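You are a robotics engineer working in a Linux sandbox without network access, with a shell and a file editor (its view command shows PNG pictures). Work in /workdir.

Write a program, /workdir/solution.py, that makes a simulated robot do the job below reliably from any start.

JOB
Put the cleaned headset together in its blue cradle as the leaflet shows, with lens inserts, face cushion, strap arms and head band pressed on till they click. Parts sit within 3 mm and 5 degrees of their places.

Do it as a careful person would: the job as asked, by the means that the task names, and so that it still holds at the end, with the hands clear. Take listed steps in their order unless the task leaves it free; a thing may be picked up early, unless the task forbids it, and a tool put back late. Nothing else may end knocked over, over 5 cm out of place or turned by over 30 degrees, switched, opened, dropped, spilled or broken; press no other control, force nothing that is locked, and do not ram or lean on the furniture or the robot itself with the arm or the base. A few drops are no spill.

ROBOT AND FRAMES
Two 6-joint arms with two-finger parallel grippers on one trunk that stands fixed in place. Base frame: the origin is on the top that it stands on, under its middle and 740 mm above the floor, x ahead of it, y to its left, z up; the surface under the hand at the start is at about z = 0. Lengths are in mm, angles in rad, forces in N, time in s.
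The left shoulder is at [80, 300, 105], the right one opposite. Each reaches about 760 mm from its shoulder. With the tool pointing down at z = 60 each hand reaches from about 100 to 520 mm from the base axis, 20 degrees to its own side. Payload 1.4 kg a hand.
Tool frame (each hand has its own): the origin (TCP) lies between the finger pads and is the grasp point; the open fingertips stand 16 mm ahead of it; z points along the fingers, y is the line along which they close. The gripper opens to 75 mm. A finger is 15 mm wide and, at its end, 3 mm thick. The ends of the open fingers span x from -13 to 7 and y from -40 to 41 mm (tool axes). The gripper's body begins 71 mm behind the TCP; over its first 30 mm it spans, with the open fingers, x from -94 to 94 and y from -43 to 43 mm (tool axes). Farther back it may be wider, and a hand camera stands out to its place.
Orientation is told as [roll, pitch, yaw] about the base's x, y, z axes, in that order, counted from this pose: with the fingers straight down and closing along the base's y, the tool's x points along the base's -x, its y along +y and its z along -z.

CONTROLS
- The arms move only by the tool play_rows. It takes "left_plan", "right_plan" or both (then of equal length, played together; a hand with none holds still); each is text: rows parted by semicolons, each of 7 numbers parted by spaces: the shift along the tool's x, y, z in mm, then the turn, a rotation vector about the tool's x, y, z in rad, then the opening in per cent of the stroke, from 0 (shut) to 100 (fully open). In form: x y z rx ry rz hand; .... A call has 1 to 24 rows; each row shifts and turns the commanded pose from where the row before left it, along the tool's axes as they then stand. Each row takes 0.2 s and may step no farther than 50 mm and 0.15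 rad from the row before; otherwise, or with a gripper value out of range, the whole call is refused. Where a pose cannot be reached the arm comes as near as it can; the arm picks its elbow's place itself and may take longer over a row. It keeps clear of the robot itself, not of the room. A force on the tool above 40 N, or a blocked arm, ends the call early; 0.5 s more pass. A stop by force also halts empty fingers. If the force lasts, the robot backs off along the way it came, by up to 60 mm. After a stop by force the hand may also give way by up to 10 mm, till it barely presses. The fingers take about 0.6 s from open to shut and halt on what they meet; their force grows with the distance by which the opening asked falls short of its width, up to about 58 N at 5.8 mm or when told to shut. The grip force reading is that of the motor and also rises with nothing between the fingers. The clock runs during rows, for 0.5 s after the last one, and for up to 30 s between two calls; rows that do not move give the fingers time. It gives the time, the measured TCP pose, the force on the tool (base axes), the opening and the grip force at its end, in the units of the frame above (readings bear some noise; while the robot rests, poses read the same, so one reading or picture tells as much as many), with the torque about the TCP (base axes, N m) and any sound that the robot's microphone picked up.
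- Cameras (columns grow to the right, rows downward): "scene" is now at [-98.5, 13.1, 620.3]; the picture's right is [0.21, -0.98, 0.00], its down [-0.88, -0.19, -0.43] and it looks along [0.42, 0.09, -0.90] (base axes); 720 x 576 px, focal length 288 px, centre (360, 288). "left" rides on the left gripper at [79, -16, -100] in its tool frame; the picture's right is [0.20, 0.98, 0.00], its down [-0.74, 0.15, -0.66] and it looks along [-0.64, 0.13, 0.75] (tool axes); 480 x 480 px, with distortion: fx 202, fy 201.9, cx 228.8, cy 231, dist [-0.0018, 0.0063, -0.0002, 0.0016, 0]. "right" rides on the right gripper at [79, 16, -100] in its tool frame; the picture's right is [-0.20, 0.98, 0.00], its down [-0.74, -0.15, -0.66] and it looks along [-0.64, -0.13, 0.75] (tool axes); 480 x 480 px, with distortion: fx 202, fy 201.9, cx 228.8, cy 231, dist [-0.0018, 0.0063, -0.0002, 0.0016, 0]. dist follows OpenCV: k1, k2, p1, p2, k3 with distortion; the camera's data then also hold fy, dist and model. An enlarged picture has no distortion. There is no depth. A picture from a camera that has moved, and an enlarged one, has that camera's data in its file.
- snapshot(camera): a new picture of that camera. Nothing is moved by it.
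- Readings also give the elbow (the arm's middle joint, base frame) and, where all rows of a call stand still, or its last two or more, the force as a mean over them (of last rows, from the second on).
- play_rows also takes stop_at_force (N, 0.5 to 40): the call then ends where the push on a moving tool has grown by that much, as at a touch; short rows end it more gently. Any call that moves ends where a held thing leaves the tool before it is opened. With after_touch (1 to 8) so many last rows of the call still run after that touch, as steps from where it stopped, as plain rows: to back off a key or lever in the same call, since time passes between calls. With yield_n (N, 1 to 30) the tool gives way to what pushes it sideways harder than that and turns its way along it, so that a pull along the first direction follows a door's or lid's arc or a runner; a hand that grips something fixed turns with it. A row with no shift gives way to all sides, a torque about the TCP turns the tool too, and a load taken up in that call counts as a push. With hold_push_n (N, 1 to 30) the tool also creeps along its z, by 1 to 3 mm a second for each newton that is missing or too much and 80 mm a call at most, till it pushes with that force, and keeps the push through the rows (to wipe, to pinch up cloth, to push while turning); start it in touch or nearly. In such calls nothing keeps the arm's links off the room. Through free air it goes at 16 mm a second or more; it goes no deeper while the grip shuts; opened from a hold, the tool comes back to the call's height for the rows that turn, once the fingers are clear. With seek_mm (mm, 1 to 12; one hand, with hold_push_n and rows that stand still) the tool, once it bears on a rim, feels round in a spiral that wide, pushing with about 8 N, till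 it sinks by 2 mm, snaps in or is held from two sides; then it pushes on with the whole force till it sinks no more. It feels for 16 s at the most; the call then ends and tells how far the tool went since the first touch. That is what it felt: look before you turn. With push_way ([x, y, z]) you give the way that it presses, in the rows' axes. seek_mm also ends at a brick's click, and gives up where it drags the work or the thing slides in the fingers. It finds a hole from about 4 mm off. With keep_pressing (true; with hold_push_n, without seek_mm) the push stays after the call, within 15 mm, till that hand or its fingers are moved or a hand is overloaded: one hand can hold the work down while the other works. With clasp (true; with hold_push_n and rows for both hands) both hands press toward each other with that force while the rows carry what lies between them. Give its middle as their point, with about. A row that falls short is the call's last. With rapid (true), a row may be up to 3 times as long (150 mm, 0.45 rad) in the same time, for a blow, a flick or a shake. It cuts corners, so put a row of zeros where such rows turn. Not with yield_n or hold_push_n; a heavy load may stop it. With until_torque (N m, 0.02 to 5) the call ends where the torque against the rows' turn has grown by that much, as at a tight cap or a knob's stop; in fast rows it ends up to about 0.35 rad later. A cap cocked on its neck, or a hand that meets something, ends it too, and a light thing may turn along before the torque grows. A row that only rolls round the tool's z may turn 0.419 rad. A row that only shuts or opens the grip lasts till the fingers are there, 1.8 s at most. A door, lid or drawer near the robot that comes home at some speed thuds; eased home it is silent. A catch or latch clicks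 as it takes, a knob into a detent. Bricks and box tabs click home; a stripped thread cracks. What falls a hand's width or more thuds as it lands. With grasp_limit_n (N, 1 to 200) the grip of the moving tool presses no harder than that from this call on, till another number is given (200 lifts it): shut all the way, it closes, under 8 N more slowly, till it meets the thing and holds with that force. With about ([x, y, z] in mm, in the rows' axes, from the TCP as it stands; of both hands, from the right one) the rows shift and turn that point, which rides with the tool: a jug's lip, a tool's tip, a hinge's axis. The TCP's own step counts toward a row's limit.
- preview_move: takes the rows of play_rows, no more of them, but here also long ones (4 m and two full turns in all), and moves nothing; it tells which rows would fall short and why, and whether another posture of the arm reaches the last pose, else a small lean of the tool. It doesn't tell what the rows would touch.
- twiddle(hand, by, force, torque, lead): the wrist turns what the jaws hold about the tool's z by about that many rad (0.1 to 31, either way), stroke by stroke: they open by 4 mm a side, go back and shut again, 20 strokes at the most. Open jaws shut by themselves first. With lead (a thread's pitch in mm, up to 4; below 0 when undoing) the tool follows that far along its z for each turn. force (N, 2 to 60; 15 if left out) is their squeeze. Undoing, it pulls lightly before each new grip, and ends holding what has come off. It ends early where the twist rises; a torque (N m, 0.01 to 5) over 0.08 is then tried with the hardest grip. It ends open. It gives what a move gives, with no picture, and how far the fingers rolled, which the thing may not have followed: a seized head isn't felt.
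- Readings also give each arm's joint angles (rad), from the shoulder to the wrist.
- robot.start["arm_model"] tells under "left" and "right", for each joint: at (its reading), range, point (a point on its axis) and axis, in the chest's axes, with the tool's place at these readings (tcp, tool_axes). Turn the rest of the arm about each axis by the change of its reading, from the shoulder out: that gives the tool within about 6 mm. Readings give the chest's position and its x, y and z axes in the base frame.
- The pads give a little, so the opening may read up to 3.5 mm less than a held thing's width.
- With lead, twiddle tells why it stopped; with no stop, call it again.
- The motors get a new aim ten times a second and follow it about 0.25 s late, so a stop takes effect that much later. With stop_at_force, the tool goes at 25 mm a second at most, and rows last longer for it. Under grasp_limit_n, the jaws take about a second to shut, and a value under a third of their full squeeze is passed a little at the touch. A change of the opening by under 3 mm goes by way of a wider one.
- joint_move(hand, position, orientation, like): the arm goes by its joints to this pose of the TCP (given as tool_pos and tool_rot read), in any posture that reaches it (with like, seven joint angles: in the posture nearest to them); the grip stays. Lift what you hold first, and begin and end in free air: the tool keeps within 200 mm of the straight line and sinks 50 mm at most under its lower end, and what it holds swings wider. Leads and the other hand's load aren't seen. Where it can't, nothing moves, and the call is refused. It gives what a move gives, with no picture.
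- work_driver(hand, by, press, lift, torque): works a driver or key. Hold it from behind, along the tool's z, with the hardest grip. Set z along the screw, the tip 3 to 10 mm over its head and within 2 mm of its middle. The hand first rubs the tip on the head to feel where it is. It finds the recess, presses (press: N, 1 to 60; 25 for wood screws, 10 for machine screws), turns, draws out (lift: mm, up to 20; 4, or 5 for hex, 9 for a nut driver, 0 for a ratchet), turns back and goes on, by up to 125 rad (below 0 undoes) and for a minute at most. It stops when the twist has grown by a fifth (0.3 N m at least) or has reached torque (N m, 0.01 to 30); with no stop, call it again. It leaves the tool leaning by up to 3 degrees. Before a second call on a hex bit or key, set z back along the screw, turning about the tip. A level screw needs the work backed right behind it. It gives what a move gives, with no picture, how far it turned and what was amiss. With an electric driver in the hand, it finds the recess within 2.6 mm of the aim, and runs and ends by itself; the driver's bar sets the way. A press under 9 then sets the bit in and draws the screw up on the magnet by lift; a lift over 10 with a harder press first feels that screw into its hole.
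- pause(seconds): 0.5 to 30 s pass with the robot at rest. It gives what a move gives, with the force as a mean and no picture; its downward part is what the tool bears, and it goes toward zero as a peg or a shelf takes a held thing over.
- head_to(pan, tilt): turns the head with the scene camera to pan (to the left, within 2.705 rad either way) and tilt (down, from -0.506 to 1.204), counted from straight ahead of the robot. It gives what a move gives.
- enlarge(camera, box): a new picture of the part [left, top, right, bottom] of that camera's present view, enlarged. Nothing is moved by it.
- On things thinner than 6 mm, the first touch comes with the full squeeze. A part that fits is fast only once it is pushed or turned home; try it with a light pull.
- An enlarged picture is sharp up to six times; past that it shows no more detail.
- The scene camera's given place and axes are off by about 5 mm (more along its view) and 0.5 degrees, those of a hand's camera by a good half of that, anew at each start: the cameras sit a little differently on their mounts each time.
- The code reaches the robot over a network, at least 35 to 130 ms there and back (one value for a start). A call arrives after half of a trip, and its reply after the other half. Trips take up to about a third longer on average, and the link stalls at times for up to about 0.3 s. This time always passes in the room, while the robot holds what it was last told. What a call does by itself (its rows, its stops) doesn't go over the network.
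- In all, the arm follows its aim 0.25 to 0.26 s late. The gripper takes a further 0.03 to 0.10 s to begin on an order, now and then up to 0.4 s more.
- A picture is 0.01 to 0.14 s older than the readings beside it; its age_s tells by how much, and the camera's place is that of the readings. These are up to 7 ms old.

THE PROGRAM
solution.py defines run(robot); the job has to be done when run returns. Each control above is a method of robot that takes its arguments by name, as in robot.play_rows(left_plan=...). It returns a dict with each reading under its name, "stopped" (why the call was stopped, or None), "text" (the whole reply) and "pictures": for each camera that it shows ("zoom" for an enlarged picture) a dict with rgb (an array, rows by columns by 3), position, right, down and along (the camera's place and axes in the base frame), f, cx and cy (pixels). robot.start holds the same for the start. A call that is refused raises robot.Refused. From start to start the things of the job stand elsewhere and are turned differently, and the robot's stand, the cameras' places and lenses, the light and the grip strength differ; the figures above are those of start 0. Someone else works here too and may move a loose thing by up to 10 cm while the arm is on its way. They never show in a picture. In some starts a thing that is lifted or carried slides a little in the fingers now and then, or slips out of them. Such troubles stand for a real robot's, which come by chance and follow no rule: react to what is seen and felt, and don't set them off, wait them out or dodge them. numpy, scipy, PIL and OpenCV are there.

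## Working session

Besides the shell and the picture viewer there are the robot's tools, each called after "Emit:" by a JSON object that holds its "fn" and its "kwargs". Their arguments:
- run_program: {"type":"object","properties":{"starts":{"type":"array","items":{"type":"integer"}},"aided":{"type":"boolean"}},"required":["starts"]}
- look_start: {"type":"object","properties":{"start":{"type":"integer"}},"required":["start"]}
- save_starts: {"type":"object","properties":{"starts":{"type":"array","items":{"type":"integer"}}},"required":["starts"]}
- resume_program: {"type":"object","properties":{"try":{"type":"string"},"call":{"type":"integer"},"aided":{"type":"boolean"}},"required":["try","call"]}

Start 0 reads:
clock: 0.0
left_tool_pos: [398.5, 293.0, 115.3]
left_tool_rot: [-0.019, 0.002, 0.007]
left_force: [-0.8, -1.2, -0.5]
left_moment: [-0.02, -0.02, 0.0]
left_width: 74.9
left_finger_force: 0.2
left_joint angles: [0.01, 0.433, 0.0, 1.335, 1.375, 1.552, 0.017]
left_elbow: [191.1, 299.0, 345.2]
right_tool_pos: [400.5, -293.6, 122.1]
right_tool_rot: [0.016, 0.004, -0.004]
right_force: [0.0, -0.1, 0.1]
right_moment: [0.01, 0.0, -0.02]
right_width: 74.9
right_finger_force: 0.1
right_joint angles: [0.009, 0.445, 0.0, 1.29, 1.408, 1.555, 0.012]
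right_elbow: [193.9, -298.9, 343.0]
chest position: [0.1, 0.0, 104.8]
chest axes: [[1.0, 0.0, 0.0], [0.0, 1.0, 0.0], [0.0, 0.0, 1.0]]
head pan, tilt: [0.209, 1.124]
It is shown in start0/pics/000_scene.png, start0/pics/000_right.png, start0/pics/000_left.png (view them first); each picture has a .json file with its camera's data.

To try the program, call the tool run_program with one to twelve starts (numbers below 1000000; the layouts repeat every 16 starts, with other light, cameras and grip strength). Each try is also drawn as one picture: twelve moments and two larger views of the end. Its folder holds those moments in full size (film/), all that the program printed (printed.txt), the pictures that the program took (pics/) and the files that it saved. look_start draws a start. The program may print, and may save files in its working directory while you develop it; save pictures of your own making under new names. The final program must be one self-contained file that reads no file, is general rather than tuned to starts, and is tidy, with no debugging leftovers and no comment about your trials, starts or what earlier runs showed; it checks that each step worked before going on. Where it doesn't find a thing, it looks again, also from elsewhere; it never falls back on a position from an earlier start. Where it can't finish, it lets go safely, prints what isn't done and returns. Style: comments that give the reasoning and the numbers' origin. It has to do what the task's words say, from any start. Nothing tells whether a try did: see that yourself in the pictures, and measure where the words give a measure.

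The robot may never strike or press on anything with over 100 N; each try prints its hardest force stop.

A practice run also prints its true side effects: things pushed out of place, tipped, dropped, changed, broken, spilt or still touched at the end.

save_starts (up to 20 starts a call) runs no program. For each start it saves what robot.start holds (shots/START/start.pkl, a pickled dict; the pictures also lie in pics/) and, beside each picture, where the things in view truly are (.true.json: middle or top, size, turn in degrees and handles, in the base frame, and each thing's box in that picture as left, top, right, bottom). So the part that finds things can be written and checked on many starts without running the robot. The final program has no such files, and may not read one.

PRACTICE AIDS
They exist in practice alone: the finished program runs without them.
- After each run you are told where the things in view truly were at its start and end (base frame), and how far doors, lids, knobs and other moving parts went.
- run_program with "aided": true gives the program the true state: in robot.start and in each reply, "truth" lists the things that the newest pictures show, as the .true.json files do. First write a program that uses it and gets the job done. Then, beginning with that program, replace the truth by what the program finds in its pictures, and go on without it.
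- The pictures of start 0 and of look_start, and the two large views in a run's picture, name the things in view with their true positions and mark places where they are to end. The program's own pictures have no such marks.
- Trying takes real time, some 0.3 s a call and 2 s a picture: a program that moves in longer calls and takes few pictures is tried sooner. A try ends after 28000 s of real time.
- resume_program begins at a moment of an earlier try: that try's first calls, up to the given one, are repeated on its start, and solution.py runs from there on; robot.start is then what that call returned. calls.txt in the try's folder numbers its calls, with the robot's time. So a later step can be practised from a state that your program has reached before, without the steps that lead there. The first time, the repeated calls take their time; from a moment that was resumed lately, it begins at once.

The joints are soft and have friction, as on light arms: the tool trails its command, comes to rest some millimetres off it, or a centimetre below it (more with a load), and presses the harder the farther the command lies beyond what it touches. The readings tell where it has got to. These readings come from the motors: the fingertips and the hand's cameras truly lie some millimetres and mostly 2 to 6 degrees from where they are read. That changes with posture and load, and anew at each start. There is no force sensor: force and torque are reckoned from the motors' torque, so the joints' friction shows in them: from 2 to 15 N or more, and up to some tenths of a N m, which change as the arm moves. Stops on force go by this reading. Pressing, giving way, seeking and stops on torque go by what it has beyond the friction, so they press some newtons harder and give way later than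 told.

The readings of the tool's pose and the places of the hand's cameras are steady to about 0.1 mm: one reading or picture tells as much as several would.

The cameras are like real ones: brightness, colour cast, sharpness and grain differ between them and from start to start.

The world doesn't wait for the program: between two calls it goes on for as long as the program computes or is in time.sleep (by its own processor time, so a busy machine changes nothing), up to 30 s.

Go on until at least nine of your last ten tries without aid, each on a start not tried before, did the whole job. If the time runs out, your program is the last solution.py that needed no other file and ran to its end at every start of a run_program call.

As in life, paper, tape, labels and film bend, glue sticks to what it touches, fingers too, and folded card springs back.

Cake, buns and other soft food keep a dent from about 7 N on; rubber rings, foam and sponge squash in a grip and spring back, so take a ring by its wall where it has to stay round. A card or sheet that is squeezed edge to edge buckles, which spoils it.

```bash
cd /workdir; ls -laR . | head -50; cat start0/pics/*.json; nproc; free -g; python3 -c "import cv2, scipy, numpy; print(cv2.__version__, scipy.__version__, numpy.__version__)"
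```

```text
.:
total 16
drwxr-xr-x  4 agent agent 4096 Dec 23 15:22 .
drwxr-xr-x 22 root  root  4096 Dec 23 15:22 ..
drwxr-xr-x  2 agent agent 4096 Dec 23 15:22 pics
drwxr-xr-x  3 agent agent 4096 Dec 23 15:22 start0

./pics:
total 8
drwxr-xr-x 2 agent agent 4096 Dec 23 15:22 .
drwxr-xr-x 4 agent agent 4096 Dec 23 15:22 ..

./start0:
total 12
drwxr-xr-x 3 agent agent 4096 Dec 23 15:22 .
drwxr-xr-x 4 agent agent 4096 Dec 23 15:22 ..
drwxr-xr-x 2 agent agent 4096 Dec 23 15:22 pics

./start0/pics:
total 1116
drwxr-xr-x 2 agent agent   4096 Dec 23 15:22 .
drwxr-xr-x 3 agent agent   4096 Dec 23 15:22 ..
-rw-r--r-- 1 agent agent    275 Jan  1  1970 000_left.json
-rw-r--r-- 1 agent agent 322632 Jan  1  1970 000_left.png
-rw-r--r-- 1 agent agent    273 Jan  1  1970 000_right.json
-rw-r--r-- 1 agent agent 282873 Jan  1  1970 000_right.png
-rw-r--r-- 1 agent agent    192 Jan  1  1970 000_scene.json
-rw-r--r-- 1 agent agent 509284 Jan  1  1970 000_scene.png
{"position": [319.9, 279.0, 216.2], "right": [-0.2102, 0.9775, -0.0176], "down": [0.7384, 0.1705, 0.6524], "along": [0.6408, 0.1242, -0.7576], "f": 202.0, "cx": 228.8, "cy": 231.0, "fy": 201.9, "dist": [-0.0018, 0.0063, -0.0002, 0.0016, 0], "model": "radial", "age_s": 0.131}{"position": [324.1, -277.8, 222.0], "right": [0.2071, 0.9782, 0.015], "down": [0.74, -0.1666, 0.6517], "along": [0.6399, -0.1239, -0.7583], "f": 202.0, "cx": 228.8, "cy": 231.0, "fy": 201.9, "dist": [-0.0018, 0.0063, -0.0002, 0.0016, 0], "model": "radial", "age_s": 0.116}{"position": [-98.5, 13.1, 620.3], "right": [0.2073, -0.9783, 0.0], "down": [-0.8826, -0.187, -0.4314], "along": [0.422, 0.0894, -0.9022], "f": 288.0, "cx": 360.0, "cy": 288.0, "age_s": 0.139}2
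               total        used        free      shared  buff/cache   available
Mem:               3           0           3           0           0           3
Swap:              0           0           0
4.12.0 1.16.1 2.3.5
```

View /workdir/start0/pics/000_scene.png

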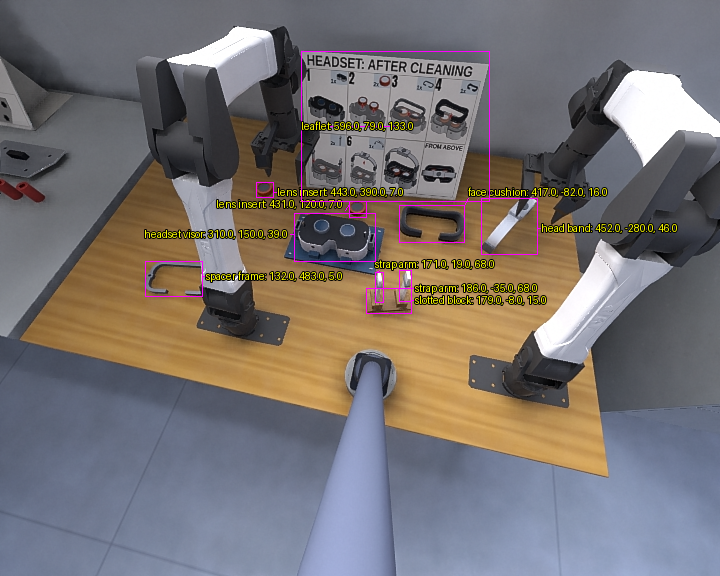

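View /workdir/start0/pics/000_right.png

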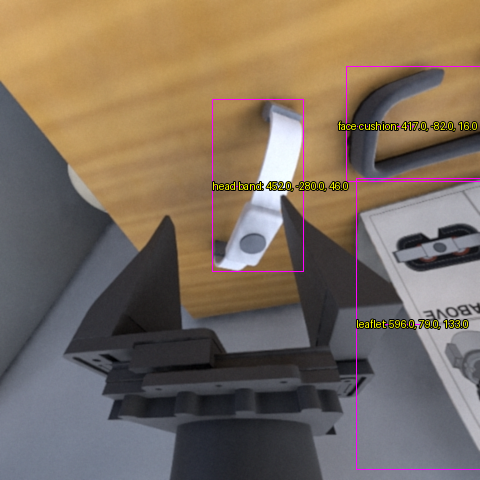

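View /workdir/start0/pics/000_left.png

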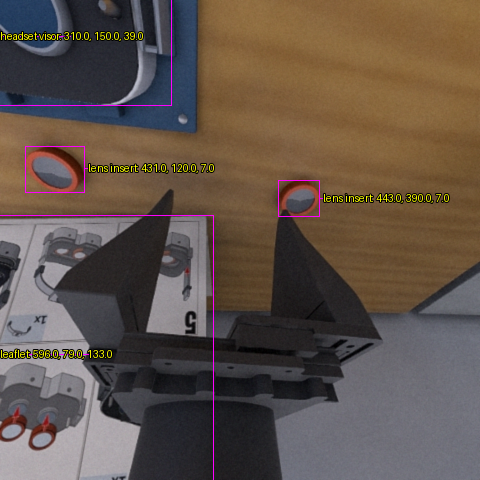

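Emit:
{"fn": "save_starts", "kwargs": {"starts": [0,1,2,3,4,5,6,7,8,9,10,11,12,13,14,15]}}

```text
shots/0: start.pkl, pics/000_scene.true.json, pics/000_right.true.json, pics/000_left.true.json
shots/1: start.pkl, pics/000_scene.true.json, pics/000_right.true.json, pics/000_left.true.json
shots/2: start.pkl, pics/000_scene.true.json, pics/000_right.true.json, pics/000_left.true.json
shots/3: start.pkl, pics/000_scene.true.json, pics/000_right.true.json, pics/000_left.true.json
shots/4: start.pkl, pics/000_scene.true.json, pics/000_right.true.json, pics/000_left.true.json
shots/5: start.pkl, pics/000_scene.true.json, pics/000_right.true.json, pics/000_left.true.json
shots/6: start.pkl, pics/000_scene.true.json, pics/000_right.true.json, pics/000_left.true.json
shots/7: start.pkl, pics/000_scene.true.json, pics/000_right.true.json, pics/000_left.true.json
shots/8: start.pkl, pics/000_scene.true.json, pics/000_right.true.json, pics/000_left.true.json
shots/9: start.pkl, pics/000_scene.true.json, pics/000_right.true.json, pics/000_left.true.json
shots/10: start.pkl, pics/000_scene.true.json, pics/000_right.true.json, pics/000_left.true.json
shots/11: start.pkl, pics/000_scene.true.json, pics/000_right.true.json, pics/000_left.true.json
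shots/12: start.pkl, pics/000_scene.true.json, pics/000_right.true.json, pics/000_left.true.json
shots/13: start.pkl, pics/000_scene.true.json, pics/000_right.true.json, pics/000_left.true.json
shots/14: start.pkl, pics/000_scene.true.json, pics/000_right.true.json, pics/000_left.true.json
shots/15: start.pkl, pics/000_scene.true.json, pics/000_right.true.json, pics/000_left.true.json
```

```bash
cd /workdir; cat > solution.py <<'EOF'
import numpy as np, cv2
def run(robot):
    print({k:v for k,v in robot.start.items() if k not in('pictures',)})
    for b in ([295,40,495,210],[295,70,400,140],[385,70,490,145],[295,130,400,200],[380,130,485,205],[280,195,390,285],[350,255,430,325],[390,190,470,250],[470,185,550,265],[135,245,215,305]):
        r=robot.enlarge(camera='scene',box=b)
        print(r['text'])
        print({k:(v if k!='rgb' else v.shape) for k,v in r['pictures']['zoom'].items()})
EOF
```

```text
(no output)
```

Emit:
{"fn": "run_program", "kwargs": {"starts": [0], "aided": true}}

```text
start 0: the program ran to its end; ended at 1 s after 10 calls; force stops 0; side effects: none; picture: runs/002_start0/film.png
truly, at the start (base frame, mm): spacer frame middle [132.0, 483.0, 5.0], turned -82.0 degrees; lens insert middle [431.0, 120.0, 7.0], turned 28.0 degrees; strap arm middle [171.0, 19.0, 68.0], turned -74.0 degrees; lens insert middle [443.0, 390.0, 7.0], turned -99.0 degrees; strap arm middle [186.0, -35.0, 68.0], turned -74.0 degrees; face cushion middle [417.0, -82.0, 16.0], turned -87.0 degrees; head band middle [452.0, -280.0, 46.0], turned 147.0 degrees; headset visor middle [310.0, 150.0, 39.0], turned -90.0 degrees; leaflet middle [596.0, 79.0, 133.0], turned -84.0 degrees; slotted block middle [179.0, -8.0, 15.0], turned -74.0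 degrees
truly, at the end (base frame, mm): spacer frame middle [132.0, 483.0, 5.0], turned -82.0 degrees; lens insert middle [431.0, 120.0, 7.0], turned 28.0 degrees; strap arm middle [171.0, 19.0, 68.0], turned -74.0 degrees; lens insert middle [443.0, 390.0, 7.0], turned -99.0 degrees; strap arm middle [186.0, -35.0, 68.0], turned -74.0 degrees; face cushion middle [417.0, -82.0, 16.0], turned -87.0 degrees; head band middle [452.0, -280.0, 46.0], turned 147.0 degrees; headset visor middle [310.0, 150.0, 39.0], turned -90.0 degrees; leaflet middle [596.0, 79.0, 133.0], turned -84.0 degrees; slotted block middle [179.0, -8.0, 15.0], turned -74.0 degrees
894, -0.9022]), 'f': 1974.9, 'cx': 445.7, 'cy': 1542.9, 'age_s': 0.128, 'rgb': (576, 720, 3)}
6.86 times; it has an f, cx and cy of its own
{'position': array([-98.5,  13.1, 620.3]), 'right': array([ 0.2073, -0.9783,  0.    ]), 'down': array([-0.8826, -0.187 , -0.4314]), 'along': array([ 0.422 ,  0.0894, -0.9022]), 'f': 1974.9, 'cx': -171.4, 'cy': 1525.7, 'age_s': 0.138, 'rgb': (576, 720, 3)}
6.86 times; it has an f, cx and cy of its own
{'position': array([-98.5,  13.1, 620.3]), 'right': array([ 0.2073, -0.9783,  0.    ]), 'down': array([-0.8826, -0.187 , -0.4314]), 'along': array([ 0.422 ,  0.0894, -0.9022]), 'f': 1974.9, 'cx': 445.7, 'cy': 1131.4, 'age_s': 0.115, 'rgb': (576, 720, 3)}
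6.86 times; it has an f, cx and cy of its own
{'position': array([-98.5,  13.1, 620.3]), 'right': array([ 0.2073, -0.9783,  0.    ]), 'down': array([-0.8826, -0.187 , -0.4314]), 'along': array([ 0.422 ,  0.0894, -0.9022]), 'f': 1974.9, 'cx': -137.1, 'cy': 1114.3, 'age_s': 0.114, 'rgb': (576, 720, 3)}
6.40 times; it has an f, cx and cy of its own
{'position': array([-98.5,  13.1, 620.3]), 'right': array([ 0.2073, -0.9783,  0.    ]), 'down': array([-0.8826, -0.187 , -0.4314]), 'along': array([ 0.422 ,  0.0894, -0.9022]), 'f': 1843.2, 'cx': 520.0, 'cy': 595.2, 'age_s': 0.124, 'rgb': (576, 720, 3)}
8.23 times; it has an f, cx and cy of its own
{'position': array([-98.5,  13.1, 620.3]), 'right': array([ 0.2073, -0.9783,  0.    ]), 'down': array([-0.8826, -0.187 , -0.4314]), 'along': array([ 0.422 ,  0.0894, -0.9022]), 'f': 2369.9, 'cx': 113.1, 'cy': 271.5, 'age_s': 0.134, 'rgb': (576, 720, 3)}
9.00 times; it has an f, cx and cy of its own
{'position': array([-98.5,  13.1, 620.3]), 'right': array([ 0.2073, -0.9783,  0.    ]), 'down': array([-0.8826, -0.187 , -0.4314]), 'along': array([ 0.422 ,  0.0894, -0.9022]), 'f': 2592.0, 'cx': -270.0, 'cy': 900.0, 'age_s': 0.111, 'rgb': (576, 720, 3)}
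7.20 times; it has an f, cx and cy of its own
{'position': array([-98.5,  13.1, 620.3]), 'right': array([ 0.2073, -0.9783,  0.    ]), 'down': array([-0.8826, -0.187 , -0.4314]), 'along': array([ 0.422 ,  0.0894, -0.9022]), 'f': 2073.6, 'cx': -720.0, 'cy': 741.6, 'age_s': 0.12, 'rgb': (576, 720, 3)}
9.00 times; it has an f, cx and cy of its own
{'position': array([-98.5,  13.1, 620.3]), 'right': array([ 0.2073, -0.9783,  0.    ]), 'down': array([-0.8826, -0.187 , -0.4314]), 'along': array([ 0.422 ,  0.0894, -0.9022]), 'f': 2592.0, 'cx': 2025.0, 'cy': 405.0, 'age_s': 0.13, 'rgb': (576, 720, 3)}
```

```bash
cd /workdir; ls -R runs/002_start0 | head -60; head -c 5000 runs/002_start0/printed.txt; echo; cat shots/0/pics/000_scene.true.json
```

```text
runs/002_start0:
calls.txt
film
film.png
pics
printed.txt
solution.py

runs/002_start0/film:
00_0s.png
01_0s.png
02_0s.png
03_0s.png
04_0s.png
05_0s.png
06_1s.png
07_1s.png
08_1s.png
09_1s.png
10_1s.png
11_1s.png

runs/002_start0/pics:
000_left.json
000_left.png
000_right.json
000_right.png
000_scene.json
000_scene.png
001_zoom.json
001_zoom.png
002_zoom.json
002_zoom.png
003_zoom.json
003_zoom.png
004_zoom.json
004_zoom.png
005_zoom.json
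005_zoom.png
006_zoom.json
006_zoom.png
007_zoom.json
007_zoom.png
008_zoom.json
008_zoom.png
009_zoom.json
009_zoom.png
010_zoom.json
010_zoom.png
{'stopped': None, 'text': 'clock: 0.0\nleft_tool_pos: [398.5, 293.0, 115.3]\nleft_tool_rot: [-0.019, 0.002, 0.007]\nleft_force: [-0.8, -1.2, -0.5]\nleft_moment: [-0.02, -0.02, 0.0]\nleft_width: 74.9\nleft_finger_force: 0.2\nleft_joint angles: [0.01, 0.433, 0.0, 1.335, 1.375, 1.552, 0.017]\nleft_elbow: [191.1, 299.0, 345.2]\nright_tool_pos: [400.5, -293.6, 122.1]\nright_tool_rot: [0.016, 0.004, -0.004]\nright_force: [0.0, -0.1, 0.1]\nright_moment: [0.01, 0.0, -0.02]\nright_width: 74.9\nright_finger_force: 0.1\nright_joint angles: [0.009, 0.445, 0.0, 1.29, 1.408, 1.555, 0.012]\nright_elbow: [193.9, -298.9, 343.0]\nchest position: [0.1, 0.0, 104.8]\nchest axes: [[1.0, 0.0, 0.0], [0.0, 1.0, 0.0], [0.0, 0.0, 1.0]]\nhead pan, tilt: [0.209, 1.124]', 'clock': 0.0, 'left_tool_pos': [398.5, 293.0, 115.3], 'left_tool_rot': [-0.019, 0.002, 0.007], 'left_force': [-0.8, -1.2, -0.5], 'left_moment': [-0.02, -0.02, 0.0], 'left_width': 74.9, 'left_finger_force': 0.2, 'left_joint angles': [0.01, 0.433, 0.0, 1.335, 1.375, 1.552, 0.017], 'left_elbow': [191.1, 299.0, 345.2], 'right_tool_pos': [400.5, -293.6, 122.1], 'right_tool_rot': [0.016, 0.004, -0.004], 'right_force': [0.0, -0.1, 0.1], 'right_moment': [0.01, 0.0, -0.02], 'right_width': 74.9, 'right_finger_force': 0.1, 'right_joint angles': [0.009, 0.445, 0.0, 1.29, 1.408, 1.555, 0.012], 'right_elbow': [193.9, -298.9, 343.0], 'chest position': [0.1, 0.0, 104.8], 'chest axes': [[1.0, 0.0, 0.0], [0.0, 1.0, 0.0], [0.0, 0.0, 1.0]], 'head pan, tilt': [0.209, 1.124], 'truth': [{'name': 'spacer frame', 'centre': [132.0, 483.0, 5.0], 'size': [165.0, 82.0, 10.0], 'yaw': -82.0, 'tilt': 0, 'foot_top_z': [0.0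, 10.0]}, {'name': 'lens insert', 'centre': [431.0, 120.0, 7.0], 'size': [46.0, 46.0, 13.0], 'yaw': 28.0, 'tilt': 0, 'foot_top_z': [0.0, 13.0]}, {'name': 'strap arm', 'centre': [171.0, 19.0, 68.0], 'size': [12.0, 28.0, 120.0], 'yaw': -74.0, 'tilt': 0, 'foot_top_z': [8.0, 128.0]}, {'name': 'lens insert', 'centre': [443.0, 390.0, 7.0], 'size': [46.0, 46.0, 13.0], 'yaw': -99.0, 'tilt': 0, 'foot_top_z': [0.0, 13.0]}, {'name': 'strap arm', 'centre': [186.0, -35.0, 68.0], 'size': [12.0, 28.0, 120.0], 'yaw': -74.0, 'tilt': 0, 'foot_top_z': [8.0, 128.0]}, {'name': 'face cushion', 'centre': [417.0, -82.0, 16.0], 'size': [165.0, 86.0, 32.0], 'yaw': -87.0, 'tilt': 0, 'foot_top_z': [0.0, 32.0]}, {'name': 'head band', 'centre': [452.0, -280.0, 46.0], 'size': [196.0, 34.0, 92.0], 'yaw': 147.0, 'tilt': 0, 'foot_top_z': [0.0, 92.0]}, {'name': 'headset visor', 'centre': [310.0, 150.0, 39.0], 'size': [196.0, 92.0, 62.0], 'yaw': -90.0, 'tilt': 0, 'foot_top_z': [8.0, 70.0]}, {'name': 'leaflet', 'centre': [596.0, 79.0, 133.0], 'size': [420.0, 193.0, 265.0], 'yaw': -84.0, 'tilt': 0, 'foot_top_z': [0.0, 265.0]}, {'name': 'slotted block', 'centre': [179.0, -8.0, 15.0], 'size': [100.0, 50.0, 30.0], 'yaw': -74.0, 'tilt': 0, 'foot_top_z': [0.0, 30.0]}], 'arm_model': {'left': {'at': [0.00977, 0.43319, 0.0, 1.33465, 1.3748, 1.5523, 0.01763], 'range': [[-2.58309, 3.01942], [-1.53589, 2.05949], [0.0, 0.0], [0.03491, 3.05433], [-1.53589, 1.53589], [0.03491, 3.10669], [-2.05949, 2.05949]], 'point': [[60.0, 300.0, -40.9], [80.0, 299.8, 0.0], [80.0, 299.8, 0.0], [190.8, 298.7, 239.7], [442.8, 296.2, 250.6], [482.2, 295.9, 176.5], [442.7, 295.6, 141.3]], 'axis': [[0.0, 0.0, -1.0], [0.0097, 1.0, 0.0], [0.0, 0.0, 0.0], [0.0097, 1.0, 0.0], [0.0097, 1.0, 0.0], [1.0, -0.0097, -0.001], [0.0012, 0.0185, 0.9998]],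 'slides': [False, False, False, False, False, False, False], 'tcp': [398.5, 292.9, 10.3], 'tool_axes': [[-1.0, -0.0078, 0.0013], [-0.0078, 0.9998, -0.0185], [-0.0012, -0.0185, -0.9998]]}, 'right': {'at': [0.00908, 0.44506, 0.0, 1.29015, 1.409, 1.55439, 0.01292], 'range': [[-2.58309, 3.01942], [-1.53589, 2.05949], [0.0, 0.0], [0.03491, 3.05433], [-1.53589, 1.53589], [0.03491, 3.10669], [-2.05949, 2.05949]], 'point': [[60.0, -300.0, -40.9], [80.0, -299.8, 0.0], [80.0, -299.8, 0.0], [193.6, -298.8, 238.3], [445.1, -296.5, 257.4], [484.5, -296.1, 183.3], [444.9, -295.9, 148.1]], 'axis': [[0.0, 0.0, 1.0], [-0.0091, 1.0, 0.0], [0.0, 0.0, 0.0], [-0.0091, 1.0, 0.0], [-0.0091, 1.0, 0.0], [-1.0, -0.0091, 0.0025], [-0.0027, 0.0164, -0.9999]], 'slides': [False, False, False, False, False, False, False], 'tcp': [400.5, -293.6, 17.3], 'tool_axes': [[-1.0, 0.0039, 0.0027], [0.0039, 0.9999, 0.0164], [-0.0027, 0.0164, -0.9999]]}}}
3.39 times; it has an f, cx and cy of its own
{'position': array([-98.5,  13.1, 620.3]), 'right': array([ 0.2073, -0.9783,  0.    ]), 'down': array([-0.8826, -0.187 , -0.4314]), 'along': array([ 0.422 ,  0.0894, -0.9022]), 'f': 975.8, 'cx': 241.4, 'cy': 840.3, 'age_s': 0.109, 'rgb': (576, 720, 3)}
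6.86 times; it has an f, cx and cy of its own
{'position': array([-98.5,  13.1, 620.3]), 'right': array([ 0.2073, -0.9783,  0.    ]), 'down': array([-0.8826, -0.187 , -0.4314]), 'along': array([ 0.422 ,  0.0894, -0.9022]), 'f': 1974.9, 'cx': 445.7, 'cy': 1542.9, 'age_s': 0.128, 'rgb': (576, 720, 3)}
6.86 times; it
{"time_s": 0.0, "things": [{"name": "spacer frame", "centre": [132.0, 483.0, 5.0], "size": [165.0, 82.0, 10.0], "yaw": -82.0, "tilt": 0, "foot_top_z": [0.0, 10.0], "box": [145, 261, 202, 296]}, {"name": "lens insert", "centre": [431.0, 120.0, 7.0], "size": [46.0, 46.0, 13.0], "yaw": 28.0, "tilt": 0, "foot_top_z": [0.0, 13.0], "box": [349, 201, 366, 217]}, {"name": "strap arm", "centre": [171.0, 19.0, 68.0], "size": [12.0, 28.0, 120.0], "yaw": -74.0, "tilt": 0, "foot_top_z": [8.0, 128.0], "box": [375, 272, 383, 302]}, {"name": "lens insert", "centre": [443.0, 390.0, 7.0], "size": [46.0, 46.0, 13.0], "yaw": -99.0, "tilt": 0, "foot_top_z": [0.0, 13.0], "box": [256, 182, 273, 197]}, {"name": "strap arm", "centre": [186.0, -35.0, 68.0], "size": [12.0, 28.0, 120.0], "yaw": -74.0, "tilt": 0, "foot_top_z": [8.0, 128.0], "box": [399, 270, 411, 301]}, {"name": "face cushion", "centre": [417.0, -82.0, 16.0], "size": [165.0, 86.0, 32.0], "yaw": -87.0, "tilt": 0, "foot_top_z": [0.0, 32.0], "box": [399, 205, 464, 242]}, {"name": "head band", "centre": [452.0, -280.0, 46.0], "size": [196.0, 34.0, 92.0], "yaw": 147.0, "tilt": 0, "foot_top_z": [0.0, 92.0], "box": [481, 198, 537, 254]}, {"name": "headset visor", "centre": [310.0, 150.0, 39.0], "size": [196.0, 92.0, 62.0], "yaw": -90.0, "tilt": 0, "foot_top_z": [8.0, 70.0], "box": [294, 213, 375, 261]}, {"name": "leaflet", "centre": [596.0, 79.0, 133.0], "size": [420.0, 193.0, 265.0], "yaw": -84.0, "tilt": 0, "foot_top_z": [0.0,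 265.0], "box": [301, 51, 489, 201]}, {"name": "slotted block", "centre": [179.0, -8.0, 15.0], "size": [100.0, 50.0, 30.0], "yaw": -74.0, "tilt": 0, "foot_top_z": [0.0, 30.0], "box": [366, 288, 411, 313]}]}
```

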